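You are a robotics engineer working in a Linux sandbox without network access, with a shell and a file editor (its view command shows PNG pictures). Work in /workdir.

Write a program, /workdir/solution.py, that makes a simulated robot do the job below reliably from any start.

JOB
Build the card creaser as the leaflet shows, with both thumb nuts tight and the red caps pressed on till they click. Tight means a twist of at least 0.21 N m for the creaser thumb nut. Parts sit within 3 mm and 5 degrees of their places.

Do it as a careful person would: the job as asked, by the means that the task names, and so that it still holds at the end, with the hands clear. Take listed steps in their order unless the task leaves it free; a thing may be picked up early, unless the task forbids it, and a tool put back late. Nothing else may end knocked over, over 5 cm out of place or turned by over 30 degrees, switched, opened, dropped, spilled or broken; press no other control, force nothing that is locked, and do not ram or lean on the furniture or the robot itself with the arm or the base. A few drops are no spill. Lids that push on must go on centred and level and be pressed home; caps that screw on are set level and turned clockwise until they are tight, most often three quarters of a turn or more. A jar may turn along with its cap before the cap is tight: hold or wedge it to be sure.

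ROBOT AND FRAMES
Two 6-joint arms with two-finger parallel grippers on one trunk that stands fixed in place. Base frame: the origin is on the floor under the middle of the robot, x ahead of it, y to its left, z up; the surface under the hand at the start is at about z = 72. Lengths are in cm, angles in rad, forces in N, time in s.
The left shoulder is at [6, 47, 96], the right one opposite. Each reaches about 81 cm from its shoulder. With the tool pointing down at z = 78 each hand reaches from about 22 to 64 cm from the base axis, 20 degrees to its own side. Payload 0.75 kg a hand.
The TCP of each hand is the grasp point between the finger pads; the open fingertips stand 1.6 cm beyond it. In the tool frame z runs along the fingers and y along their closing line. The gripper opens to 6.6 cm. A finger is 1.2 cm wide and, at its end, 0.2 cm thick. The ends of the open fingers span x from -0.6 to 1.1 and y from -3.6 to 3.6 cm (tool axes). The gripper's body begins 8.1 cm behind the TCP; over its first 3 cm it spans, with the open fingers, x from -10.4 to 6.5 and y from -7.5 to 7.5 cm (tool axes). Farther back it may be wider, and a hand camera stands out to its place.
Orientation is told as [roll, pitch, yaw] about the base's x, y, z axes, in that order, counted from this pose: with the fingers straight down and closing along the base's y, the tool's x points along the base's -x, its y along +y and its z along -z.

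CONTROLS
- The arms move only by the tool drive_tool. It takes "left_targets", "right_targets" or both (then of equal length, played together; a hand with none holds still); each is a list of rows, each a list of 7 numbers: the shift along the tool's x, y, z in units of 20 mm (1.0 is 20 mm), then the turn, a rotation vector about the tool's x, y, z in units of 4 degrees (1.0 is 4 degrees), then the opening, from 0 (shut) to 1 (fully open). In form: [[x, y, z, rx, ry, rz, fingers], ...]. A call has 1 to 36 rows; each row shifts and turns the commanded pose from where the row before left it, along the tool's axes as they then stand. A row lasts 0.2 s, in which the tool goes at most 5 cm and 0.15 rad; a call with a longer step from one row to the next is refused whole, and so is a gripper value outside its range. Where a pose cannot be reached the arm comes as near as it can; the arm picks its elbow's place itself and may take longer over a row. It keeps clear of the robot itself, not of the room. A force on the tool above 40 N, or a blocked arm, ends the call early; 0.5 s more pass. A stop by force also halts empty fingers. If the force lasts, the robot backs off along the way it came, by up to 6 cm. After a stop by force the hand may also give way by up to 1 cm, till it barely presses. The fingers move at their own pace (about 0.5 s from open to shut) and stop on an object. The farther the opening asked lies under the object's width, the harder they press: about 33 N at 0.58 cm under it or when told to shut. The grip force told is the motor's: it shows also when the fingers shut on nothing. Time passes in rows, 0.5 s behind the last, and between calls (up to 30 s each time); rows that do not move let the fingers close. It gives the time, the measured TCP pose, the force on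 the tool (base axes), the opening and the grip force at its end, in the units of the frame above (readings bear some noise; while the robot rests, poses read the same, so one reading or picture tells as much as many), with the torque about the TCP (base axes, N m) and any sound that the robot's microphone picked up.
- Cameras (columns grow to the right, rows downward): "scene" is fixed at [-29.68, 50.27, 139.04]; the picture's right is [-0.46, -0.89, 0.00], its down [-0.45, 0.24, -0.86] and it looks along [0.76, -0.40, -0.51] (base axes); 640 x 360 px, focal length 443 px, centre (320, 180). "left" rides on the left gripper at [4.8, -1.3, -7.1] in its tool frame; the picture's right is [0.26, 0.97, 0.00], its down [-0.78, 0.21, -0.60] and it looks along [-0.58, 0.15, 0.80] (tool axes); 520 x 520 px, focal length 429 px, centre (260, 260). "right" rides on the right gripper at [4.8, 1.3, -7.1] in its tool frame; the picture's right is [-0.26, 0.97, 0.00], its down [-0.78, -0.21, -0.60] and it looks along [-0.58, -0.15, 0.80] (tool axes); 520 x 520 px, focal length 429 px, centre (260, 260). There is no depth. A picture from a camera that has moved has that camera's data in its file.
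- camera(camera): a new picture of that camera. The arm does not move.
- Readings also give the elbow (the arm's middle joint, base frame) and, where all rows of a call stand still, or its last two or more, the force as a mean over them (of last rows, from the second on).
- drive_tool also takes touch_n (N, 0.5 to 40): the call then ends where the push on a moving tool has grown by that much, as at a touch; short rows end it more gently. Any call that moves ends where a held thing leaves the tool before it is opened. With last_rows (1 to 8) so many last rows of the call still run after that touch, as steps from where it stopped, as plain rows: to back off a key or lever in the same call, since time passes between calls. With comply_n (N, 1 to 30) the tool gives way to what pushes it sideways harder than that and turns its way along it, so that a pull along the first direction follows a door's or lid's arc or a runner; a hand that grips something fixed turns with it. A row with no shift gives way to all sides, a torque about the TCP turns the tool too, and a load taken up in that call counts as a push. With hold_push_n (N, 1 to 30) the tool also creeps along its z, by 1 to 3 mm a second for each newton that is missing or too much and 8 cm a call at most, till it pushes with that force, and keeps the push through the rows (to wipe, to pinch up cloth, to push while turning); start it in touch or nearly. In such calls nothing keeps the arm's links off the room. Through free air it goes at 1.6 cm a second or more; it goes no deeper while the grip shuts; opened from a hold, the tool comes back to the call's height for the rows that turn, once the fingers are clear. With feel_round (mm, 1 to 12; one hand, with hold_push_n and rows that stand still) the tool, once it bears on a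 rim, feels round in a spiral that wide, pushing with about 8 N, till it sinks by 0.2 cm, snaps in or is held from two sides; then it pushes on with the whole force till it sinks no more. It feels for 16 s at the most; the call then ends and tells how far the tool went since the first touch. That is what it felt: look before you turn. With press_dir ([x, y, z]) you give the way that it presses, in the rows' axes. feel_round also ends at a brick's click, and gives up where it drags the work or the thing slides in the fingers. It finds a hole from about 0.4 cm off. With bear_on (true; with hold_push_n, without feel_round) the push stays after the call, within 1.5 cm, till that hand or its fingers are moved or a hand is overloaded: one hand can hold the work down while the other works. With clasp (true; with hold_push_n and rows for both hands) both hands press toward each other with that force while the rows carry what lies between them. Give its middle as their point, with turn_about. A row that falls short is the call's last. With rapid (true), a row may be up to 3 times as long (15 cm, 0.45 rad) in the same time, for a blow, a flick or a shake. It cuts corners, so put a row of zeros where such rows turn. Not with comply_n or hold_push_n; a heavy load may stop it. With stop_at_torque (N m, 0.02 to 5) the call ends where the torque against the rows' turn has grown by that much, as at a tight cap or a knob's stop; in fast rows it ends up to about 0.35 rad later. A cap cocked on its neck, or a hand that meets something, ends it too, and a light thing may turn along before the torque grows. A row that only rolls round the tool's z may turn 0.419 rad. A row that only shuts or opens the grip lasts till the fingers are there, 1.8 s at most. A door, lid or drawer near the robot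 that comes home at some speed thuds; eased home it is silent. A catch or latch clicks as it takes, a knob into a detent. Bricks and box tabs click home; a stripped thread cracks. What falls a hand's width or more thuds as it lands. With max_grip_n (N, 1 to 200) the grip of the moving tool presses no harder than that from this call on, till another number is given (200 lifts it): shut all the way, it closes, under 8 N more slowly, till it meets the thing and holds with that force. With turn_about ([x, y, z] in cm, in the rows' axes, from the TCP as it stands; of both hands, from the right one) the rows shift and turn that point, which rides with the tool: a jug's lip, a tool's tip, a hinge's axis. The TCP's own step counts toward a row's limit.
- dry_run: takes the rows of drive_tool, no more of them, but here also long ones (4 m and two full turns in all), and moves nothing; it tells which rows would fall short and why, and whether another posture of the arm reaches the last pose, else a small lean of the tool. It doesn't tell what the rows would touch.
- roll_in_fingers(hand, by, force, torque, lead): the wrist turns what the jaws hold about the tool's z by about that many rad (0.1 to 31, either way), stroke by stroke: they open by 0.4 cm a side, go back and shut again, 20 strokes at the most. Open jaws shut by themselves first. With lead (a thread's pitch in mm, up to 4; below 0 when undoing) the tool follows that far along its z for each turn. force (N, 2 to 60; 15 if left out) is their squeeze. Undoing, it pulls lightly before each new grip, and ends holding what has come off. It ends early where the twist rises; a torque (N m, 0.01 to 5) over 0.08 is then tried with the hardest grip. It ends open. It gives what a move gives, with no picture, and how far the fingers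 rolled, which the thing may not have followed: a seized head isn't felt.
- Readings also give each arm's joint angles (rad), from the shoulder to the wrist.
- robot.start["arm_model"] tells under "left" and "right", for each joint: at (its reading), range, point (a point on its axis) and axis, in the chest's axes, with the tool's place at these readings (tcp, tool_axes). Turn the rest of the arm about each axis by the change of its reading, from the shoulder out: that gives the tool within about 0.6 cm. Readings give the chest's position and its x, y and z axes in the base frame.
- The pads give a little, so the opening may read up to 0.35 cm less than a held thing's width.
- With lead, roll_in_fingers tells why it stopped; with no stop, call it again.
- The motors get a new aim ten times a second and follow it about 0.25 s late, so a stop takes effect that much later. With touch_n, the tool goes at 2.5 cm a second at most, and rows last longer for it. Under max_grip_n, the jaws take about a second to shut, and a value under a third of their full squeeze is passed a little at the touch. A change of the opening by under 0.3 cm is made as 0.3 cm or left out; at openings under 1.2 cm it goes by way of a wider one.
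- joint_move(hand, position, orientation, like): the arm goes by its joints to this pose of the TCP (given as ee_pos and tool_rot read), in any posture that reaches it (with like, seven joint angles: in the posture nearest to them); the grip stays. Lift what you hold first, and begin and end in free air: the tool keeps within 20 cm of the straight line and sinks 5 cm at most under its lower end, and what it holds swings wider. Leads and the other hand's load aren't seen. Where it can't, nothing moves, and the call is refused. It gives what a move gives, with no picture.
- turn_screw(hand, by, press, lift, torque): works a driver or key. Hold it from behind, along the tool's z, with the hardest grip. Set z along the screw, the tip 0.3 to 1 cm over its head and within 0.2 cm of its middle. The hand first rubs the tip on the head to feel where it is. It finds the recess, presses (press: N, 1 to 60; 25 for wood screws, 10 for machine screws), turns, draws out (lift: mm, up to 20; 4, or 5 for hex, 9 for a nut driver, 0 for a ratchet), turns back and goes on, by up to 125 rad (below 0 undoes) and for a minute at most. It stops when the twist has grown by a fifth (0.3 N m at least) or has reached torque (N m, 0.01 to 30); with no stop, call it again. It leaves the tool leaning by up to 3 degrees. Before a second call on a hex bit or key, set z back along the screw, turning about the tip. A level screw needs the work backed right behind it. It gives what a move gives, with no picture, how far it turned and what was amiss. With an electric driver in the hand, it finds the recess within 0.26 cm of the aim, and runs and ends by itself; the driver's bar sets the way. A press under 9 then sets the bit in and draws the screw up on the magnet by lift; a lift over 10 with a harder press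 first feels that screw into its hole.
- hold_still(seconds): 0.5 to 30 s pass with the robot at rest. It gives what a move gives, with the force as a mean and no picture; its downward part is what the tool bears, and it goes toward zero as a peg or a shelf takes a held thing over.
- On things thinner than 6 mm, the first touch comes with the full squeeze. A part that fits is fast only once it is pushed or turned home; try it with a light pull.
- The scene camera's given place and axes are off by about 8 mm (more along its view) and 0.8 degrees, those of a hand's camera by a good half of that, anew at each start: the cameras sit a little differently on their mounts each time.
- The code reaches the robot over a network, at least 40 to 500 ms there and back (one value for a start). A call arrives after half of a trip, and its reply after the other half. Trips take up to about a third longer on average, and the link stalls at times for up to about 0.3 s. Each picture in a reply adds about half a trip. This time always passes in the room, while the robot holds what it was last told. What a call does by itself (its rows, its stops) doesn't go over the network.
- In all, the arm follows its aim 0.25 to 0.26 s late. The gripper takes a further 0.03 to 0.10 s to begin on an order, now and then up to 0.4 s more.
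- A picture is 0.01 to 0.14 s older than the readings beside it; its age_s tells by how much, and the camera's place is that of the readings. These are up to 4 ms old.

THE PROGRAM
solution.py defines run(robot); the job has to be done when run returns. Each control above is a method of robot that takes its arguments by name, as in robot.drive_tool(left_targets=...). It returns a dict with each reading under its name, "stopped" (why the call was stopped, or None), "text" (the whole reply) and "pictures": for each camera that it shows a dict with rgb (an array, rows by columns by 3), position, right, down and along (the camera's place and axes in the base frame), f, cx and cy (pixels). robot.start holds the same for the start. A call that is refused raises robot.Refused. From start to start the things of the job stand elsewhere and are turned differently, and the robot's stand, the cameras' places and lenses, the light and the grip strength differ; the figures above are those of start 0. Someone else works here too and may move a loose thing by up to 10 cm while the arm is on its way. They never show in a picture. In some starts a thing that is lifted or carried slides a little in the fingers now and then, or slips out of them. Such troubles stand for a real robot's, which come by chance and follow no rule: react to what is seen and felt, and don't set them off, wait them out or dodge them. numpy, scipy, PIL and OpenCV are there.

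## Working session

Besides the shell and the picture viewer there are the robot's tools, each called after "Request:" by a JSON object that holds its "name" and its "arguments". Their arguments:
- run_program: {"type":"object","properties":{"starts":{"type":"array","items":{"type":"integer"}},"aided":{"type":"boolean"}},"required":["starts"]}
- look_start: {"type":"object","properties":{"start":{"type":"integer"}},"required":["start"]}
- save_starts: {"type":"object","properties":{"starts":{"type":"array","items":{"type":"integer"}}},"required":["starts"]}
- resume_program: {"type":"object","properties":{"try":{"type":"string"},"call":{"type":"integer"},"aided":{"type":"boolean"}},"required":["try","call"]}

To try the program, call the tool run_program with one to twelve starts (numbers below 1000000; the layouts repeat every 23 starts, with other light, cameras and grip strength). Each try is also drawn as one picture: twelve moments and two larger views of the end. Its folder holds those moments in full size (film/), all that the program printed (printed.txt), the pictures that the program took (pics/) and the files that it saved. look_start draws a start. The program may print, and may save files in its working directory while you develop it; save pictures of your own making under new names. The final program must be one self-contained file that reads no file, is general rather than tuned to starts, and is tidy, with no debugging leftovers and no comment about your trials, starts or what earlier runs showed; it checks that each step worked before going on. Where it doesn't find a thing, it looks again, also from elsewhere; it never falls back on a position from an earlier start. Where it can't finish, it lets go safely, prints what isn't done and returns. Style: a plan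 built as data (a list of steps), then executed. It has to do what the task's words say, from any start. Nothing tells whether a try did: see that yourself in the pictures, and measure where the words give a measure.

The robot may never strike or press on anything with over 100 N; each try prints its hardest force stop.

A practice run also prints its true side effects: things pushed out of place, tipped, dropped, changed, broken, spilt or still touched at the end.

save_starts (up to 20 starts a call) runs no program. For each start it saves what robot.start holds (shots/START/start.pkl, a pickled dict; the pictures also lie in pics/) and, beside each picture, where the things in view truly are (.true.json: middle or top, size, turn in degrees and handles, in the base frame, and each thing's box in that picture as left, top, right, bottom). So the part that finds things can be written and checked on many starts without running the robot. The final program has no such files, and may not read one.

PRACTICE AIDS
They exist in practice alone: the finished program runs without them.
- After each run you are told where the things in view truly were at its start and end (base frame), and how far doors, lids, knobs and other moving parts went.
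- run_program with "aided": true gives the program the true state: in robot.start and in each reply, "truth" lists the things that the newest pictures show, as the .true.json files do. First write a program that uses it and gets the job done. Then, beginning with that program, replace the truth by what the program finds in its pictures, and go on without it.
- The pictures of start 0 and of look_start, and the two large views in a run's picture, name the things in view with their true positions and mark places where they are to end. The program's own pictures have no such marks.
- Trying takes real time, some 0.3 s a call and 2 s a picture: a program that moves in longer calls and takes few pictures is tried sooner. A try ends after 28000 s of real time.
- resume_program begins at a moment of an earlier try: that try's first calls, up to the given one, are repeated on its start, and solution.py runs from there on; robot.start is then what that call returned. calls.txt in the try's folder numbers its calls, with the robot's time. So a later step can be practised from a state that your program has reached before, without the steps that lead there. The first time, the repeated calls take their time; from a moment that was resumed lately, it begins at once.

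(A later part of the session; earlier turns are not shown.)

```bash
cd /workdir && cat src/e_arm.py src/f_view.py src/g_calibrate.py
```

```text
# ---------------------------------------------------------------- driving an arm

ROW_SHIFT, ROW_TURN, CALL_ROWS = 2.0, np.radians(4), 36


def picture_pose(picture):
    axes = np.array([picture["right"], picture["down"], picture["along"]]).T
    return pose(picture["position"], Rotation.from_matrix(axes).as_matrix())


def between(start, end, count):
    """Evenly spaced poses on the straight way from start to end."""
    change, shares = difference(end, start), np.linspace(0, 1, count)[:, None]
    return pose(start[:3, 3] + shares * change[:3], turn(shares * change[3:]) @ start[:3, :3])


def steps_of(poses):
    """Shift and turn from each pose to the next, in the axes of the former."""
    steps = inverse(poses[:-1]) @ poses[1:]
    return steps[:, :3, 3], rotvec(steps[:, :3, :3])


class Arm:
    """One arm, worked in true joints: the motors' readings plus an offset that calibration finds.

    A soft joint stays behind its command by its sag, and by its play against the way it last moved;
    at rest it slowly creeps out of that play. Commands lead the wanted joints by as much.
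    """
    CREEP_SECONDS = 40
    FINE_JOINTS = [1, 3, 4, 5]
    STIFFNESS = np.array([250, 250, 250, 75, 75, 30])

    def __init__(self, robot, hand):
        self.robot, self.hand = robot, hand
        self.links = Links(robot.start["arm_model"][hand], robot.start["chest position"])
        self.offset, self.sag, self.lead = np.zeros((3, 6))
        self.reply, self.opening, self.touching, self.snapped = robot.start, OPEN_GAP, False, False
        self.held, self.in_hand = None, None
        self.wait(1.5)
        self.command = self.read
        self.given_mount = inverse(self.tool) @ picture_pose(robot.camera(camera=hand)["pictures"][hand])
        self.mount = self.given_mount

    def note(self, reply):
        self.lead = self.lead * np.exp((self.reply["clock"] - reply["clock"]) / self.CREEP_SECONDS)
        self.reply = reply
        self.read = self.links.from_readings(reply[self.hand + "_joint angles"], reply[self.hand + "_ee_pos"])
        self.gap = reply[self.hand + "_finger_gap"]
        self.force, self.twist = np.array(reply[self.hand + "_contact_force"]), reply[self.hand + "_torque"][2]
        self.snapped |= "snap" in str(reply.get("heard")) or "click" in str(reply.get("heard"))
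        if self.held is not None:
            self.held.pose = self.tool @ self.in_hand

    @property
    def joints(self):
        return self.read + self.offset

    @property
    def tool(self):
        return self.links.tool(self.joints)

    @property
    def play(self):
        reach = norm((self.tool[:3, 3] - self.links.shoulder)[:2])
        return np.array([3.0, 0.23 * reach, 6.0, 2.2, 2.6, 2.5]) * 1e-3

    @property
    def balls(self):
        """Balls round the gripper and what it holds."""
        balls = gripper_balls(round(max(self.gap, self.opening), 1))
        return balls if self.held is None else np.vstack([balls, part_balls(self.held.kind, self.in_hand)])

    def wait(self, seconds):
        self.note(self.robot.hold_still(seconds=seconds))

    def send(self, commands, **options):
        """Plays one row for each commanded posture."""
        shifts, turns = steps_of(self.links.tool(np.vstack([self.command, commands])))
        rows = np.c_[shifts / ROW_SHIFT, turns / ROW_TURN, np.full(len(shifts), np.clip(self.opening / OPEN_GAP, 0, 1))]
        try:
            self.note(self.robot.drive_tool(**{self.hand + "_targets": rows.tolist()}, **options))
        except self.robot.Refused as refusal:
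            raise Setback(f"the robot refused a move ({refusal})") from refusal
        cut_short = bool(self.reply["stopped"]) or any("out of reach" in key for key in self.reply)
        self.command, self.lead = (self.read, np.zeros(6)) if cut_short else (commands[-1], self.lead)
        if self.held is not None and self.gap < 0.15:
            lost, self.held = self.held, None
            lost.score = 0
            raise Setback(f"the {lost.kind.name} isn't in the fingers")
        if cut_short and not options:
            raise Setback(f"the {self.hand} arm was stopped on its way")

    def follow(self, path, speed, **options):
        """Moves through postures, the first being the present one, easing in and out at up to speed cm a row."""
        if not self.touching:
            self.sag = self.command - (path[0] - self.offset) - self.lead * self.play
        leads = np.array(list(itertools.accumulate(
            np.diff(path, axis=0), lambda lead, step: np.clip(lead + step / 1e-3, -1, 1), initial=self.lead)))
        commands = np.vstack([self.command, path - self.offset + self.sag + leads * self.play])
        shifts, turns = steps_of(self.links.tool(commands))
        way = np.r_[0, np.cumsum(np.maximum(np.linalg.norm(shifts, axis=1), 27 * np.linalg.norm(turns, axis=1)) + 1e-9)]
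        count = int(1.6 * way[-1] / speed) + 2
        calls = -(-count // (CALL_ROWS - 1))
        ease = (1 - np.cos(np.linspace(0, np.pi, -(-count // calls) + 1))) / 2
        for call in range(calls):
            marks = (call + np.r_[ease[1:], 1]) / calls * way[-1]
            self.send(np.stack([np.interp(marks, way, column) for column in commands.T], 1), **options)
            if self.reply["stopped"]:
                return
        self.lead = leads[-1]

    def glide(self, goal, speed=0.8):
        """Moves the tool straight to a pose. A turn too small to be made reliably is left out."""
        start = self.tool
        if norm(difference(goal, start)[3:]) < 0.009:
            start = pose(start[:3, 3], goal[:3, :3])
        self.follow(self.links.joints(between(start, goal, 25)), speed)

    def nudge(self, goal, speed=0.3):
        """A short move to a pose's place and heading by the shoulder's lift and the wrist, which is steadier than by all joints."""
        change, wanted = np.zeros(6), [0, 1, 2, 5]
        change[self.FINE_JOINTS] = np.linalg.solve(self.links.jacobian(self.joints)[np.ix_(wanted, self.FINE_JOINTS)],
                                                   difference(goal, self.tool)[wanted])
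        self.follow(np.linspace(self.joints, self.joints + change, 8), speed)

    def settle(self, goal, sideways, upward, heading=0.03, tries=4):
        """Brings the tool to a pose, to within so much."""
        for _ in range(tries):
            miss = difference(goal, self.tool)
            if norm(miss[:2]) > 0.4 or abs(miss[2]) > 1 or norm(miss[3:5]) > 0.025:
                self.glide(goal, 0.5)
            elif norm(miss[:2]) > sideways or abs(miss[2]) > upward or abs(miss[5]) > heading:
                self.nudge(goal)

    def press(self, newtons, sway=0.0):
        """Leans straight down by so much more, each joint giving way under its own share of the load.

        With sway it then leans that hard to all sides in turn, twice round, to work loose what sticks.
        """
        forces = np.linspace(0 * Z, -newtons * Z, int(abs(newtons) / 1.5) + 3)[1:]
        round_trip = forces[-1] + sway * np.tile(circle(0, 1, 0.75)[0], (2 * bool(sway), 1))
        forces = np.vstack([forces, round_trip, forces[-1], forces[-1]])
        self.send(self.command + forces @ self.links.jacobian(self.joints)[:3] / 100 / self.STIFFNESS)

    def set_fingers(self, opening):
        self.opening = opening
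        self.send(np.tile(self.command, (2, 1)))

    def look(self):
        self.wait(0.5)
        return View(self.robot.camera(camera=self.hand)["pictures"][self.hand], self)


# ---------------------------------------------------------------- pictures

class View:
    """A hand camera's picture, with the posture it was taken in."""

    def __init__(self, picture, arm):
        self.image = cv2.GaussianBlur(picture["rgb"].astype(np.float32), (0, 0), 0.6)
        self.focal, self.centre = picture["f"], np.array([picture["cx"], picture["cy"]]) - 0.5
        self.arm, self.gap, self.likenesses = arm, arm.gap, {}
        self.read = arm.links.joints(picture_pose(picture) @ inverse(arm.given_mount))
        self.refresh()

    def refresh(self):
        """Places the camera by the arm's present calibration and masks the fingers."""
        self.tool = self.arm.links.tool(self.read + self.arm.offset)
        self.camera, self.fingers = self.tool @ self.arm.mount, {}
        for side in (1, -1):
            covered = np.zeros(self.image.shape[:2], np.uint8)
            corners = self.project(finger_corners(self.gap, side, 3), self.arm.mount)
            cv2.fillConvexPoly(covered, cv2.convexHull(corners.astype(np.int32)), 1)
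            self.fingers[side] = cv2.dilate(covered, np.ones((9, 9))) > 0

    def moved(self, tool):
        """This view's geometry for another pose of the tool, to tell what would show from there."""
        view = copy.copy(self)
        view.tool, view.camera = tool, tool @ self.arm.mount
        return view

    @property
    def eye(self):
        return self.camera[:3, 3]

    def project(self, points, camera=None):
        camera = self.camera if camera is None else camera
        seen = (points - camera[:3, 3]) @ camera[:3, :3]
        return seen[..., :2] / np.maximum(seen[..., 2:], 0.5) * self.focal + self.centre

    def ray(self, pixels):
        flat = (np.asarray(pixels, float) - self.centre) / self.focal
        return unit(np.concatenate([flat, np.ones_like(flat[..., :1])], -1) @ self.camera[:3, :3].T)

    def on_plane(self, pixels, z):
        rays = self.ray(pixels)
        return self.eye + rays * (z - self.eye[2]) / np.minimum(rays[..., 2:], -0.05)

    def inside(self, pixels, border=3):
        return ((pixels > border) & (pixels < np.array(self.image.shape[1::-1]) - 1 - border)).all(-1)

    def pick(self, array, pixels):
        columns, rows = np.moveaxis(np.clip(pixels + 0.5, 0, np.array(self.image.shape[1::-1]) - 1).astype(int), -1, 0)
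        return array[rows, columns]

    def shows(self, points):
        """Which of the points are in the picture; a line of sight that stays between the pads passes the fingers."""
        pixels, aside = self.project(points), (points - self.tool[:3, 3]) @ self.tool[:3, 1]
        shown = self.inside(pixels) & ((points - self.eye) @ self.camera[:3, 2] > 1)
        for side, covered in self.fingers.items():
            shown &= ~self.pick(covered, pixels) | (np.maximum(side * aside - 0.2, side * self.arm.mount[1, 3]) < self.gap / 2)
        return shown

    def sees(self, points, others):
        """Which of the points show in the picture and aren't hidden by other things."""
        seen = self.shows(points)
        for other in others:
            back = inverse(other.pose)
            own, eye = apply(back, points), apply(back, self.eye)
            if len(own) and other.shape.may_hide(own, eye):
                seen &= ~other.shape.hides(own, eye, skin=-0.03)
        return seen

    def likeness(self, kind):
        """For each pixel, how like the kind's colour it is, from 0 to 1."""
        if kind not in self.likenesses:
            colours = np.log(self.image / self.arm.grey + 0.05)
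            tones = colours @ np.array([[1 / 3, 1, 0], [1 / 3, -1, 1], [1 / 3, 0, -1]], np.float32)
            apart = np.min([(((tones - middle) / spread) ** 2).sum(-1) for middle, spread in np.float32(kind.tones)], 0)
            self.likenesses[kind] = np.exp(-0.5 * apart).astype(np.float16)
        return self.likenesses[kind]

    def find_edges(self, points, tangents, reach, camera=None, slip=0):
        """Searches across projected edge points for the picture's edges, about reach pixels far.

        Gives the pixels, the ways searched, how far along these an edge lies, and its strength from 0 to 1.
        """
        pixels = self.project(points, camera)
        along = unit(self.project(points + 0.01 * tangents, camera) - pixels)
        pixels, across = pixels + slip, along[:, ::-1] * (1, -1)
        ticks = np.arange(-int(2 * reach + 3), int(2 * reach + 3) + 1)
        line = (pixels[:, None] + ticks[:, None] * across[:, None]).astype(np.float32)
        colours = sum(cv2.remap(self.image, line + (side * along[:, None]).astype(np.float32), None, cv2.INTER_LINEAR,
                                borderMode=cv2.BORDER_REPLICATE) for side in (-1.5, 0, 1.5)) / 3
        slope = np.linalg.norm(colours[:, 2:] - colours[:, :-2], axis=2)
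        before, here, after, ticks = slope[:, :-2], slope[:, 1:-1], slope[:, 2:], ticks[2:-2]
        faint = 4 + 0.22 * colours.mean((1, 2))[:, None]
        strength = np.where((here >= before) & (here > after) & (here > faint / 3), here / (here + faint), 0)
        best = np.arange(len(points)), (strength * np.exp(-0.5 * (ticks / reach) ** 2)).argmax(1)
        fine = 0.5 * (before - after)[best] / np.minimum((before - 2 * here + after)[best], -1e-6)
        return pixels, across, ticks[best[1]] + np.clip(fine, -1, 1), strength[best]

    def leverage(self, points, across):
        """How far points move across their edges, in pixels, for each cm they shift."""
        seen = (points - self.eye) @ self.camera[:3, :3]
        inward = -(across * seen[:, :2]).sum(1) / seen[:, 2]
        return (np.c_[across, inward] * self.focal / seen[:, 2:]) @ self.camera[:3, :3].T


@dataclass
class Fit:
    """A pose fitted to pictures, and the number of edge points that it rests on.

    support is the share of these points at which an edge was found; hole is that share among the points
    round holes, and level among those that tell how high the shape is.
    """
    pose: np.ndarray
    count: int = 0
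    support: float = 0.0
    hole: float = 0.0
    level: float = 0.0


def visible_edges(shape, place, view, others, spacing):
    eye = apply(inverse(place), view.eye)
    points, tangents, holes = shape.edges(eye, spacing * norm(eye) / view.focal)
    points, tangents = apply(place, points), tangents @ place[:3, :3].T
    seen = view.sees(points, others)
    return points[seen], tangents[seen], holes[seen]


def fit_edges(shape, start, views, reaches, leeway, others=(), spacing=4, slack=0.01, axes=np.eye(3)):
    """Moves a shape from a starting pose till its edges lie on those of the pictures.

    leeway tells how far it may be expected to shift along and turn about the axes, and slack by how many
    pixels each picture may be off as a whole; others are things that may hide the shape.
    """
    place, slips = start, np.zeros((len(views), 2))
    turned = block_diag(axes, axes, np.eye(slips.size))
    stiffness = turned / np.square(np.r_[leeway, np.repeat(np.broadcast_to(slack, len(views)), 2)]) @ turned.T
    for reach in reaches:
        rows = []
        for view, slip, own in zip(views, slips, np.eye(len(views))):
            points, tangents, holes = visible_edges(shape, place, view, others, spacing)
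            if len(points):
                _, across, offsets, strength = view.find_edges(points, tangents, reach, slip=slip)
                lever = view.leverage(points, across)
                rows.append(np.c_[lever, np.cross(points - place[:3, 3], lever), np.kron(own, across),
                                  offsets, strength, holes])
        if not rows:
            return Fit(start)
        rows = np.vstack(rows)
        jacobian, (offsets, strength, holes), change = rows[:, :-3], rows[:, -3:].T, np.zeros(len(stiffness))
        gone = np.r_[difference(place, start), slips.ravel()]
        for _ in range(3):
            misses = offsets - jacobian @ change
            weights = strength / (1 + (misses / reach) ** 2) ** 2 / max(reach, 1) ** 2
            change += np.linalg.solve(jacobian.T @ (jacobian * weights[:, None]) + stiffness,
                                      jacobian.T @ (weights * misses) - stiffness @ (gone + change))
        place, slips = nudged(place, change), slips + change[6:].reshape(-1, 2)
    found = np.minimum(strength / 0.4, 1) * np.exp(-0.5 * ((offsets - jacobian @ change) / 0.8) ** 2)
    lifts = jacobian[:, 2] ** 2
    return Fit(place, len(found), found.mean(), (found @ holes + 1.8) / (holes.sum() + 3), found @ lifts / (lifts.sum() + 300))


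# ---------------------------------------------------------------- finding the base and calibrating on it

MAP_STEP = 0.5
BASE_MIDDLE = np.array([-1.62, 0, 0])


def base_guesses(view, yaws):
    """Poses at which a plate of the base's size is bluer than what lies on each side of it, the likeliest first."""
    ticks, guesses = np.arange(-30, 31) * MAP_STEP, []
    around = np.stack(np.broadcast_arrays(ticks[:, None], ticks, 0), -1)
    for z in PLATE_Z + np.array([0, -2.5, 2.5]):
        ground = np.stack(np.broadcast_arrays(np.arange(10, 85, MAP_STEP)[:, None], np.arange(-60, 60, MAP_STEP), z), -1)
        colours = np.log(view.pick(view.image, view.project(ground)) + 8)
        blueness, shown = colours[..., 2] - colours[..., 0], view.shows(ground)
        if shown.sum() < 500:
            continue
        low, high = np.percentile(blueness[shown], (10, 90))
        blueness = (np.clip((blueness - low) / (high - low) * 3 - 1.5, -1, 1) * shown).astype(np.float32)
        for yaw in yaws:
            own = (around @ turn(yaw * Z))[..., :2]
            beyond = np.abs(own) - (5.56, 9.48)
            sides = [(way * own[..., k] > 0) & (np.abs(beyond[..., k] - 1.7) < 1.2) & (beyond[..., 1 - k] < 0)
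                     for k in (0, 1) for way in (1, -1)]
            plate, *sides = [cv2.filter2D(blueness, -1, area / area.sum(), borderType=cv2.BORDER_CONSTANT)
                             for area in [beyond.max(-1) < 0, *sides]]
            match = 2 * plate - np.mean(sides, 0) - np.max(sides, 0)
            best = np.unravel_index(match.argmax(), match.shape)
            guesses.append((match[best], pose(ground[best] - turn(yaw * Z) @ BASE_MIDDLE, turn(yaw * Z))))
    return [place for _, place in sorted(guesses, key=lambda guess: -guess[0])]


def sight_base(view, guesses):
    """The base's pose as one picture and a still uncertain camera pose make it out, or None."""
    fits = []
    for lean, guess in itertools.product((0 * X, X, -X, Y, -Y), guesses):
        fit = fit_edges(BASE, nudged(guess, np.r_[0, 0, 0, 0.07 * lean]), [view], (14, 12, 10, 8, 6, 4, 3, 2, 1.5, 1),
                        (3, 3, 3, 0.1, 0.1, 0.1), spacing=7)
        if fit.count > 100 and fit.support > 0.7:
            fits.append(fit)
            if fit.support > 0.88:
                break
    return max(fits, key=lambda fit: fit.support).pose if fits else None


def finger_edges(view):
    """Points and tangents, in the tool frame, of the fingers' outline in a picture."""
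    found = []
    for side in (1, -1):
        corners = finger_corners(view.gap, side)
        hull = cv2.convexHull(view.project(corners, view.arm.mount).astype(np.float32), returnPoints=False).ravel()
        found += [segment(corners[i], corners[j], 0.2) for i, j in zip(hull, np.roll(hull, 1)) if min(i, j) < 4]
    points, tangents = np.vstack([edge[0] for edge in found]), np.vstack([edge[1] for edge in found])
    seen = view.inside(view.project(points, view.arm.mount))
    return points[seen], tangents[seen]


def calibrate(arms, sightings, base, finger_reaches=()):
    """Finds the joints' offsets, the cameras' mounts and the base's pose that explain all sightings of the base.

    A sighting is a view with the base's pose in its camera's frame. With finger_reaches the outline of the
    fingers in these views ties each mount to its tool. Gives the base's pose and each sighting's miss in pixels.
    """
    marks = np.array([(x, y, 0) for x in (-7, 4) for y in (-9, 9)] + [(0, y, POST_TOP) for y in (POST_Y, -POST_Y)])
    usual = np.r_[20, 20, 1, np.tile([0.02, 0.02, 0.02, 0.07, 0.07, 0.07, 0.4, 0.4, 0.4, 0.007, 0.007, 0.007], 2)]
    level = levelled(base, PLATE_Z)

    def unpack(x):
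        own = dict(zip(arms, x[3:].reshape(2, 12)))
        return (nudged(level, np.r_[x[:2], 0, 0, 0, x[2]]),
                {arm: (own[arm][:6], nudged(arm.given_mount, own[arm][6:])) for arm in arms})

    def residuals(x, outlines):
        place, settings = unpack(x)
        misses = []
        for view, seen in sightings:
            offset, mount = settings[view.arm]
            misses.append((view.project(apply(place, marks), view.arm.links.tool(view.read + offset) @ mount)
                           - view.project(apply(seen, marks), pose())).ravel())
        for view, points, across, targets in outlines:
            misses.append(((view.project(points, settings[view.arm][1]) - targets) * across).sum(1))
        return np.concatenate([x / usual, *misses])

    x = np.r_[0, 0, 0, np.ravel([np.r_[arm.offset, difference(arm.mount, arm.given_mount)] for arm in arms])]
    for reach in (None, *finger_reaches):
        outlines, weights = [], [np.ones(len(x) + 2 * len(marks) * len(sightings))]
        for view, _ in sightings if reach else ():
            points, tangents = finger_edges(view)
            pixels, across, offsets, strength = view.find_edges(points, tangents, reach, view.arm.mount)
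            outlines.append((view, points, across, pixels + offsets[:, None] * across))
            weights.append(0.1 * strength)
        weights = np.concatenate(weights)
        scales = np.r_[np.full(len(x), 1e3), np.full(2 * len(marks) * len(sightings), 6 if reach else 300)]
        x = solve_robustly(lambda x: residuals(x, outlines), x, weights,
                           np.r_[scales, np.full(len(weights) - len(scales), reach or 1)], 2 if reach else 4)
        for arm, setting in unpack(x)[1].items():
            arm.offset, arm.mount = setting
    misses = residuals(x, [])[len(x):].reshape(len(sightings), -1)
    return unpack(x)[0], np.sqrt((misses ** 2).mean(1))
```

```bash
cd /workdir && cat src/h_find.py src/m_bench.py; cat dev/hooks.py dev/x5.py dev/x13.py t58.py ed.py build.py
```

```text
# ---------------------------------------------------------------- finding parts

SURE, LIKELY = 0.72, 0.45


@dataclass(eq=False)
class Part:
    kind: Kind
    pose: np.ndarray
    score: float = 1.0

    @property
    def shape(self):
        return self.kind.shape

    @property
    def centre(self):
        return self.pose[:3, 3]

    @property
    def axis(self):
        return self.pose[:3, 2]


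def rests(kind):
    """The ways in which a part may lie about: the heights at which its outline shows, and its rotations."""
    half, yaws = kind.shape.half, about(2, np.radians(np.arange(0, 180, 6)))
    if kind is GUIDE:
        return [(BOARD_Z + np.array([3.5, 6, 8.2]), yaws)]
    if kind is BRIDGE:
        return [([BOARD_Z + 2 * half[2]], yaws)]
    levels = np.array([0.2, 2 * half[2]] if kind is SLEEVE else [1.5 * half[2]])
    return [(BOARD_Z + levels, np.eye(3)[None]), ([TABLE_Z + 1.5 * half[0]], yaws[::2] @ about(1, np.pi / 2))]


def colour_map(kind, views, ground):
    """How like the kind's colour each point looks, with near and steep views counting most."""
    votes, weights = 0, 1e-5
    for view in views:
        sight = view.eye - ground
        weight = view.shows(ground) * sight[..., 2] ** 2 / (sight ** 2).sum(-1) ** 2
        votes, weights = votes + weight * view.pick(view.likeness(kind), view.project(ground)), weights + weight
    return (votes / weights).astype(np.float32)


def colour_seeds(kind, views, low, high, count):
    """Poses between two corners at which the views agree on a patch of the part's colour and outline."""
    seeds, step = [], 0.4
    xs, ys = (np.arange(low[k] - 4, high[k] + 4, step) for k in (0, 1))
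    grid = np.stack(np.broadcast_arrays(xs[:, None], ys, 0), -1)
    for levels, rotations in rests(kind):
        likeness, matches = np.mean([colour_map(kind, views, grid + z * Z) for z in levels], 0), []
        for rotation in rotations:
            size = int(norm(kind.shape.half) / step) + 4
            patch = np.zeros((2 * size + 1,) * 2, np.uint8)
            corners = (kind.shape.corners @ rotation.T)[:, 1::-1] / step * 0.9 + size
            cv2.fillConvexPoly(patch, cv2.convexHull(np.round(corners).astype(np.int32)), 1)
            rim = cv2.dilate(patch, np.ones((7, 7))) - cv2.dilate(patch, np.ones((3, 3)))
            matches.append(cv2.filter2D(likeness, -1, patch / patch.sum() - rim / rim.sum(), borderType=cv2.BORDER_CONSTANT))
        match, best = np.max(matches, 0), np.argmax(matches, 0)
        peaks = (match >= cv2.dilate(match, np.ones((7, 7)))) & (match > 0.08)
        peaks &= ((grid[..., :2] > low) & (grid[..., :2] < high)).all(-1)
        for cell in sorted(zip(*np.nonzero(peaks)), key=lambda cell: -match[cell])[:count]:
            seeds.append(pose(grid[cell] + np.mean(levels) * Z, rotations[best[cell]]))
    return seeds


def best_views(views, point, count):
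    """The nearest and steepest views of a point, from sides as different as can be."""
    views, chosen = [view for view in views if view.shows(point)], []
    while views and len(chosen) < count:
        def worth(view):
            sight = view.eye - point
            apart = min([angle(sight, other.eye - point) for other in chosen] + [0.6])
            return (0.2 + apart) * (0.3 + unit(sight)[2]) / norm(sight) * view.shows(point + circle(0, 1.5, 1)[0]).mean()
        chosen.append(max(views, key=worth))
        views.remove(chosen[-1])
    return chosen


def stand_on(ground, shape, rotation, point):
    """The pose in which a shape, let down over a point, first meets the table or one of the ground's blocks."""
    corners = shape.corners @ rotation.T
    corners = np.vstack([corners, *((corners + np.roll(corners[::-1], k, 0)) / 2 for k in range(2))]) + (*point[:2], 0)
    return pose((*point[:2], (floor_under(ground, corners) - corners[:, 2]).max()), rotation)


def floor_under(ground, points):
    heights = np.full(points.shape[:-1], TABLE_Z)
    for thing in ground:
        own = apply(inverse(thing.pose), points)
        for low, high in thing.shape.blocks:
            over = ((own[..., :2] > low[:2]) & (own[..., :2] < high[:2])).all(-1)
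            heights = np.where(over, np.maximum(heights, thing.pose[2, 3] + high[2]), heights)
    return heights


def ways_to_lie(kind, seed, ground):
    """Starting poses for a fit: as the seed has it, leaning from a step in the ground, and each of these upside down."""
    centre, half = seed[:3, 3], kind.shape.half
    around = circle(np.zeros(3), half.max(), half.max() / 3)[0]
    downhill = -(floor_under(ground, centre + around) - TABLE_Z) @ around
    starts = [stand_on(ground, kind.shape, seed[:3, :3], centre)]
    if norm(downhill) > 0.1 and kind is not SLEEVE:
        upright = seed[:3, :3] if kind is BRIDGE else np.eye(3)
        for lean in {BRIDGE: (0.15, 0.35), WHEEL: (0.45,)}.get(kind, (0.6, 1.0)):
            tilted = turn(np.cross(Z, unit(downhill)) * lean) @ upright
            starts.append(pose((*centre[:2], BOARD_Z + 0.3), tilted))
    return starts if kind.reversible else starts + [start @ pose(rotation=about(0, np.pi)) for start in starts]


def colour_match(kind, place, views, others):
    """How much of what the views show at the part's top has its colour."""
    if not kind.tones:
        return 1.0
    points, likeness = apply(place, 0.8 * kind.shape.corners), []
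    points = points[points[:, 2] > points[:, 2].max() - 0.3 * np.ptp(points[:, 2])]
    for view in views:
        likeness += list(view.pick(view.likeness(kind), view.project(points[view.sees(points, others)])))
    return float(np.mean(likeness)) if likeness else 0.0


def mouth_match(place, views):
    """How well the views agree, from 0 to 1, that a cap is dark in the middle of its open end and of that end only."""
    votes, weights = 0, 0.1
    for view in views:
        sight = unit(view.eye - place[:3, 3]) @ place[:3, 2]
        middle, rim = (apply(place, circle(np.copysign(0.88, sight) * Z, radius, 0.15)[0]) for radius in (0.22, 0.75))
        if abs(sight) > 0.3 and view.shows(middle).all():
            middle, rim = (np.median(view.pick(view.image, view.project(points))[:, 0]) + 1 for points in (middle, rim))
            votes, weights = votes - sight * np.tanh(6 * (np.log(rim / middle) - 0.22)), weights + abs(sight)
    return 0.5 + 0.5 * votes / weights


def fit_part(kind, starts, views, others, slack=2):
    """The part that fits the views best from one of the starting poses; its score is about 1 when all agrees."""
    parts = []
    for start in starts:
        fit = fit_edges(kind.shape, start, views, (12, 9, 6, 4, 3, 2, 1.5, 1), (1, 1, 0.3, 0.3, 0.3, 0.3), others, slack=slack)
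        edges = fit.support + 0.25 * (fit.hole - 0.6) + (0.3 * (mouth_match(fit.pose, views) - 0.9) if kind is CAP else 0)
        parts.append(Part(kind, fit.pose, edges * min(1, colour_match(kind, fit.pose, views, others) / 0.4)))
    return max(parts, key=lambda part: part.score)


def find_parts(kind, views, low, high, ground, others, count):
    """Up to count parts of a kind between two corners, apart from the things already known; the surest first."""
    def apart(place, things):
        return all(thing.shape.distance(apply(inverse(thing.pose), place[:3, 3])) > 0.2 for thing in things)

    solid, parts, doubtful = [thing for thing in others if thing.shape is not BOARD], [], []
    trials = [ways_to_lie(kind, seed, ground) for seed in colour_seeds(kind, views, low, high, count + 10)]
    for shifts in ([0 * X], 0.7 * np.array([X, -X, Y, -Y])):
        for starts in trials:
            if len(parts) < count and apart(starts[0], parts):
                part = fit_part(kind, [shifted(start, shift) for start in starts for shift in shifts],
                                best_views(views, starts[0][:3, 3], 3), others + parts)
                lowest, highest = (stand_on(under, kind.shape, part.pose[:3, :3], part.centre)[2, 3] for under in ([], ground))
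                astray = max(lowest - part.centre[2], part.centre[2] - highest, 0.6) - 0.6
                part.score *= np.exp(-0.5 * (astray / 0.3) ** 2) * apart(part.pose, solid + parts)
                (parts if part.score > SURE else doubtful).append(part)
    for part in sorted(doubtful, key=lambda part: -part.score):
        if len(parts) < count and part.score > LIKELY and apart(part.pose, parts):
            parts.append(part)
    return sorted(parts, key=lambda part: -part.score)


def find_rack(views, low, high, others):
    """The pose of the rack that holds the axles and the guide, found by the guide's colour; or None."""
    fits = []
    for seed in colour_seeds(GUIDE, views, low, high, 3):
        guide = pose((*seed[:2, 3], RACK_TOP + GUIDE_IN_RACK[2]), seed[:3, :3])
        guide = fit_part(GUIDE, [spun(guide, by) for by in (0, 0.5, -0.5)], best_views(views, guide[:3, 3], 3), others).pose
        for by in (0, np.pi):
            rotation = about(2, heading_of(guide) + by)
            start = pose((*(guide[:3, 3] - rotation @ GUIDE_IN_RACK)[:2], RACK_TOP), rotation)
            fits.append(fit_edges(FULL_RACK, start, best_views(views, start[:3, 3], 4), (14, 12, 9, 6, 4, 3, 2, 1.5, 1),
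                                  (1, 1, 0.2, 0.01, 0.01, 0.2), others, 6, slack=2))
    best = max(fits, key=lambda fit: fit.support, default=Fit(None))
    return best.pose if best.support > 0.5 else None


# ---------------------------------------------------------------- looking about

AIM_PIXEL = np.array([0.0, -0.13, 1.0])
CALIBRATION_LOOKS = ((0, -25, 36), (0, 15, 24), (60, 25, 26), (110, -10, 30), (20, 35, 24), (-60, 25, 26),
                     (-110, -10, 26), (-20, -30, 22))
BACKDROP = Shape(blocks=[((30.5, -90, -3), (60, 11, 26)), ((26.5, 11, -3), (60, 48, 26)), ((21.8, 11, 11), (27, 35, 19.5)),
                         ((12, 48, -3), (60, 90, 26))])
WORK_AREA = np.array([(-17, -47), (23, 47)])
PLATFORM = Shape(blocks=[((-30, -90, 0), (19.2, 90, 81.7))])
ANYTHING = Shape(blocks=[((10, -90, 0), (100, 90, 86))])


class Bench:
    """The two arms, and what they know of the things before them."""

    def __init__(self, robot):
        self.arms = {hand: Arm(robot, hand) for hand in HANDS}
        self.fixed, self.parts, self.board, self.creaser = [Thing(ANYTHING, pose())], [], None, None
        self.base, self.sightings, self.parked, self.busy_arm = None, [], set(), None

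    def things(self, *but):
        return [thing for thing in self.fixed + self.parts if thing not in but]

    @property
    def ground(self):
        return [self.board, Thing(BASE, self.creaser.pose)]

    def nearest_arm(self, point):
        return min(self.arms.values(), key=lambda arm: norm(point - arm.links.shoulder))

    def travel(self, arm, goal, speed=3.0):
        """Takes an arm to a posture through free air, with the other one out of its way."""
        for other in self.arms.values():
            if other is not arm:
                self.park(other)
        self.parked.discard(arm)
        self.busy_arm = arm
        self.swing(arm, goal, speed)

    def swing(self, arm, goal, speed):
        path = free_path(arm.links, arm.joints, goal, arm.balls, self.things(arm.held))
        if path is None:
            raise Setback(f"the {arm.hand} arm found no free way")
        arm.follow(path, speed)

    def park(self, arm):
        if arm not in self.parked:
            side = np.sign(arm.links.shoulder[1])
            self.swing(arm, arm.links.joints(pose(arm.links.shoulder + (23, -3 * side, 8), facing(-0.2 * side, 0))), 3.5)
            self.parked.add(arm)

    def viewpoint(self, arm, target, swing, tilt, distance):
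        """The posture, as near as can be to the wanted one, whose camera has the target in the picture's clear part.

        swing is the heading counted from the way that the arm reaches.
        """
        swings, tilts, distances = (a.ravel() for a in np.meshgrid(
            swing + np.radians(np.arange(-90, 91, 15)), np.radians(np.arange(-40, 41, 10)), distance * np.array([1, 1.2, 1.45])))
        reach = target - arm.links.shoulder
        rotations = facing(np.arctan2(reach[1], reach[0]) + swings, tilts)
        aim = arm.mount[:3, 3] + distances[:, None] * (arm.mount[:3, :3] @ unit(AIM_PIXEL))
        tools = pose(target - (rotations @ aim[..., None])[..., 0], rotations)
        joints = arm.links.joints(tools)
        cost = 0.3 * arm.links.strain(joints) + (swings - swing) ** 2 + 3 * (tilts - tilt) ** 2 + 3 * np.log(distances / distance)
        for k in np.argsort(cost)[:np.isfinite(cost).sum()]:
            if clearance(tools[k:k + 1], arm.balls, self.things(arm.held))[0] > 2.5:
                return joints[k]
        raise Setback(f"the {arm.hand} arm can't get a look at {np.round(target)}")

    def look_at(self, arm, target, swing, tilt, distance):
        self.travel(arm, self.viewpoint(arm, np.asarray(target, float), np.radians(swing), np.radians(tilt), distance))
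        return arm.look()

    def sight(self, view):
        """Adds a picture to the calibration if it shows the base."""
        if self.base is None:
            guesses = base_guesses(view, np.radians(np.arange(0, 360, 10)))[:6]
        else:
            guesses = [self.base, *base_guesses(view, heading_of(self.base) + np.array([-0.1, 0, 0.1]))[:2]]
        seen = sight_base(view, guesses)
        if seen is not None:
            self.sightings.append((view, inverse(view.camera) @ seen))
            self.recalibrate(seen if self.base is None else self.base)

    def recalibrate(self, base, finger_reaches=()):
        self.base, misses = calibrate(list(self.arms.values()), self.sightings, base, finger_reaches)
        if misses.max() > 3 and len(misses) > 4:
            del self.sightings[misses.argmax()]
            self.recalibrate(self.base, finger_reaches)

    def survey(self):
        """Finds the base, calibrates each arm on it and takes pictures of all of the board."""
        views = []
        for hand in ("right", "left"):
            arm = self.arms[hand]
            side = np.sign(arm.links.shoulder[1])
            for x, y in itertools.product((43, 55, 32), (0, 18, -12, 35)):
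                if self.base is None:
                    self.sight(self.look_at(arm, (x, side * y, PLATE_Z), 0, -20, 42))
            if self.base is None:
                continue
            for look in CALIBRATION_LOOKS:
                views.append(self.look_at(arm, apply(self.base, BASE_MIDDLE + 2 * Z), *look))
                self.sight(views[-1])
            for x, y, swing in ((-7, 14, 0), (12, 12, 0), (12, 34, 0), (-7, 36, 0)):
                views.append(self.look_at(arm, apply(self.base, np.array([x, side * y, -1.6])), swing, -20, 36))
        self.recalibrate(self.base, (10, 7, 5, 3, 2, 1.5))
        plate = apply(self.base, face_points((-6, -8, 0), (2, 8, 0), 1))
        for view in views:
            view.refresh()
        for arm in self.arms.values():
            arm.grey = np.median(np.vstack([view.pick(view.image, view.project(plate))[view.shows(plate)]
                                            for view in views if view.arm is arm]), 0)
        return views

    def take_stock(self, views):
        low, high = self.base[:2, 3] + WORK_AREA
        self.board, self.creaser = Thing(BOARD, self.base), Thing(BASE, self.base)
        self.fixed = [self.board, self.creaser]
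        rack = find_rack(views, low, high, self.fixed)
        self.fixed += [Thing(RACK, rack), Thing(BACKDROP, self.base), Thing(PLATFORM, pose())]
        self.parts = [Part(AXLE, rack @ pose(place)) for place in AXLES_IN_RACK] + [Part(GUIDE, rack @ pose(GUIDE_IN_RACK))]
        for kind in LOOSE_KINDS:
            self.parts += find_parts(kind, views, low, high, self.ground, self.things(), kind.count)
import pickle as _pickle, time as _time, sys as _sys, io as _io, base64 as _b64, traceback as _tb
np.set_printoptions(precision=2, suppress=True, linewidth=250)
SAVED, FIRST_CALL, ROBOT = None, 0, None
def _strip(r):
    r = dict(r)
    if 'pictures' in r:
        r['pictures'] = {h: {k: v for k, v in p.items() if k != 'rgb'} for h, p in r['pictures'].items()}
    return r
class Logged:
    def __init__(s, robot):
        global ROBOT
        ROBOT = s
        s._r = robot; s.start = robot.start; s.Refused = robot.Refused; s.log = [('start', {}, _strip(robot.start))]; s.notes = []; s.lines = []; s.clock = 0
    def __getattr__(s, name):
        if name.startswith('_'): raise AttributeError(name)
        def call(**k):
            try: r = getattr(s._r, name)(**k)
            except s.Refused as e:
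                s.log.append((name, k, {'refused': str(e)})); raise
            s.log.append((name, k, _strip(r))); s.clock = r.get('clock', s.clock)
            if r.get('stopped') or any('heard' in key or 'reach' in key for key in r):
                trace('!', name, r.get('stopped'), [str(r[key])[:70] for key in r if 'heard' in key or 'reach' in key])
            return r
        return call
    def remark(s, *a): s.notes.append((len(s.log) - 1, *a))
    def save(s):
        _pickle.dump((s.log, s.notes), open('log.pkl', 'wb')); open('trace.txt', 'w').write('\n'.join(s.lines) + '\n')
def trace(*a, **k):
    ROBOT.lines.append(f'{FIRST_CALL + len(ROBOT.log) - 1} {ROBOT.clock:.0f}s ' + ' '.join(f'{x:.2f}' if isinstance(x, float) else str(x) for x in a))
    if k: ROBOT.remark(a[0], _dumps(k))
def _dumps(thing):
    names = {id(v): n for n, v in globals().items() if isinstance(v, (Kind, Shape)) or (callable(v) and getattr(v, '__module__', None) == Arm.__module__)}
    names[id(ROBOT)] = 'ROBOT'
    class P(_pickle.Pickler):
        def persistent_id(s, o):
            if isinstance(o, View): return 'None'
            return names.get(id(o))
    f = _io.BytesIO(); P(f).dump(thing); return f.getvalue()
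def checkpoint(bench, name):
    open(f'ck_{name}_{FIRST_CALL + len(ROBOT.log) - 1}.pkl', 'wb').write(_dumps(bench))
def restore():
    class U(_pickle.Unpickler):
        def persistent_load(s, n): return globals().get(n)
    bench = U(_io.BytesIO(_b64.b64decode(SAVED))).load()
    bench.sightings = []
    for arm in bench.arms.values(): arm.snapped = False
    if not hasattr(bench, 'placed'): bench.placed = None
    if not hasattr(bench, 'fitted'):
        bench.tried, bench.fitted, bench.leans = [], leaflet()[:bench.done], {1: 0 * X, -1: 0 * X}
        bench.fixed.append(Thing(PLATFORM, pose())); bench.remodel()
    return bench
_run = run
def run(robot):
    robot = Logged(robot)
    try:
        if not SAVED: return _run(robot)
        b = restore(); steps = leaflet(); b.fitted = steps[:len(b.fitted)]
        for step in steps[len(b.fitted):STOP]:
            checkpoint(b, len(b.fitted))
            b.carry_out(step)
        checkpoint(b, len(b.fitted)); b.withdraw()
    except Setback as e:
        print('setback', e)
    except Exception:
        _tb.print_exc(limit=-3); trace(_tb.format_exc())
    finally:
        robot.save()
STOP = 99
def run(robot):
    robot = Logged(robot)
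    try:
        b = restore(); part = [p for p in b.parts if p.kind is BRIDGE][0]; arm = b.arms['right']
        for hole, way in ((2.2, (4, -3, 0)), (7.5, (3, -5, 0))):
            way = np.array(way, float)
            arm.opening = OPEN_GAP
            b.make_sure(arm, part, 0)
            start = apply(part.pose, np.array([np.sign(part.pose[1, 0]) * hole, 0, 0.49 * np.sign(part.axis[2])]))
            H, T = (a.ravel() for a in np.meshgrid(np.radians(np.arange(0, 61, 15)), np.radians(np.arange(20, 51, 5))))
            tools = pose(start, facing(H, T)) @ pose(-FINGER_TIP - 0.42 * X)
            cost = posture_cost(arm.links, tools, shifted(tools, way), shifted(tools, HOVER * Z)) + room_cost(clearance(tools, gripper_balls(0), b.things(part), 1))
            tool = tools[cost.argmin()]
            trace('drag', cost.min(), tool[:3, 2], tool[:3, 3], start)
            arm.opening = 0
            b.travel(arm, arm.links.joints(shifted(tool, HOVER * Z)), 2.0)
            arm.glide(shifted(tool, 0.8 * Z)); arm.settle(shifted(tool, 0.3 * Z), 0.1, 0.15)
            arm.press(5); trace('pressed', difference(arm.tool, tool), arm.force); arm.look()
            here = arm.tool
            for k in (1, 2, 3):
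                arm.glide(shifted(here, way * k / 3 + (arm.tool - here)[2, 3] * Z), 0.35); trace('dragged', difference(arm.tool, tool), arm.force); arm.look()
            arm.press(-5)
            arm.glide(shifted(arm.tool, HOVER * Z))
            b.parts.remove(part); b.search(BRIDGE, part.centre); part = b.parts[-1]
            trace('now', part.centre, part.pose[:3, 0], part.axis, b.pick_cost(BRIDGE, part.pose, b.things(part)))
    except Exception:
        _tb.print_exc(limit=-3)
    finally:
        print('\n'.join(ROBOT.lines)); robot.save()
"""offline: one kind only"""
from t47 import *
def sim(a):
    k,kind=a;kind=K[kind]
    b=bench(k);b.__class__=Sim;b.out=[];b.fitted=[];b.leans={1:0*X,-1:0*X};t=time.time();steps=leaflet()
    last=max(j for j,s in enumerate(steps) if s.kind is kind);later=[Thing(b.shape_with(steps[:last]),b.base)];step=steps[last]
    take=b.take
    def tk(m): take(m);b.out.append(f'({m.arm.hand} hold {apply(inverse(m.pick.frame)@m.pick.tool,FINGER_TIP)[0]:.0f} lean {np.degrees(angle(m.pick.tool[:3,2],-Z)):.0f})')
    b.take=tk
    for _ in range(4):
        if not any(b.ease(p,step.seat(b.base),later) for p in b.parts if p.kind is kind): break
    b.out.append('|');b.fitted=steps[:last];b.remodel();b.parts=[p for p in b.parts if p.kind in (kind,CAP,NUT,GUIDE)]
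    for tr in range(4):
        m=b.choose([p for p in b.parts if p.kind is kind],step.seat(b.base))
        if not np.isfinite(m.cost): b.out.append('INF');break
        b.take(m);q=b.carry(m.arm,m.seats)[0]
        if q.entry: b.out.append(f'{m.pick.cost:.1f}+{b.c:.1f}');break
        b.put_down(m.arm,q)
    return f'{k} '+' '.join(b.out)+f' {time.time()-t:.0f}s'
if __name__=='__main__':
    with Pool(2) as p:
        for r in p.imap(sim,[(int(a),sys.argv[1]) for a in sys.argv[2:] or range(23)]): print(r,flush=True)
def _p(f): return '/workdir/src/'+f+('' if f.endswith('.py') else '.py')
def sub(f,a,b):
    s=open(_p(f)).read();assert s.count(a)==1,(f,s.count(a),a);open(_p(f),'w').write(s.replace(a,b))
def swap(f,start,end,new):
    s=open(_p(f)).read();i=s.index(start);j=s.index(end,i+1) if end else len(s);open(_p(f),'w').write(s[:i]+new+s[j:])
"""python3 build.py            -> lib.py
python3 build.py final       -> clean solution.py
python3 build.py dev a b [ck=RUN:NAME] [set:X=1] -> solution.py with hooks + dev/a.py ... and an embedded checkpoint"""
import sys,glob,base64,re
src=''.join(open(f).read() for f in sorted(glob.glob('/workdir/src/*.py')))
open('/workdir/lib.py','w').write(src+'\n\ndef trace(*a,**k): pass\ndef checkpoint(*a): pass\n')
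args=sys.argv[1:]
if args==['final']:
    open('/workdir/solution.py','w').write(''.join(l for l in src.splitlines(True) if not l.rstrip().endswith('#DEV')))
elif args:
    extra='\n\n'+open('/workdir/dev/hooks.py').read()
    for a in args:
        if a.startswith('ck='):
            run,name=a[3:].split(':');f=glob.glob(f'/workdir/runs/{run}*/ck_{name}_*.pkl')[0]
            extra+=f'\nSAVED = {base64.b64encode(open(f,"rb").read())!r}\nFIRST_CALL = {int(f.split("_")[-1][:-4])}\n';print(f)
        elif a.startswith('set:'): extra+='\n'+a[4:]+'\n'
        elif a!='dev': extra+='\n\n'+open(f'/workdir/dev/{a}.py').read()
    open('/workdir/solution.py','w').write(src+extra)
```

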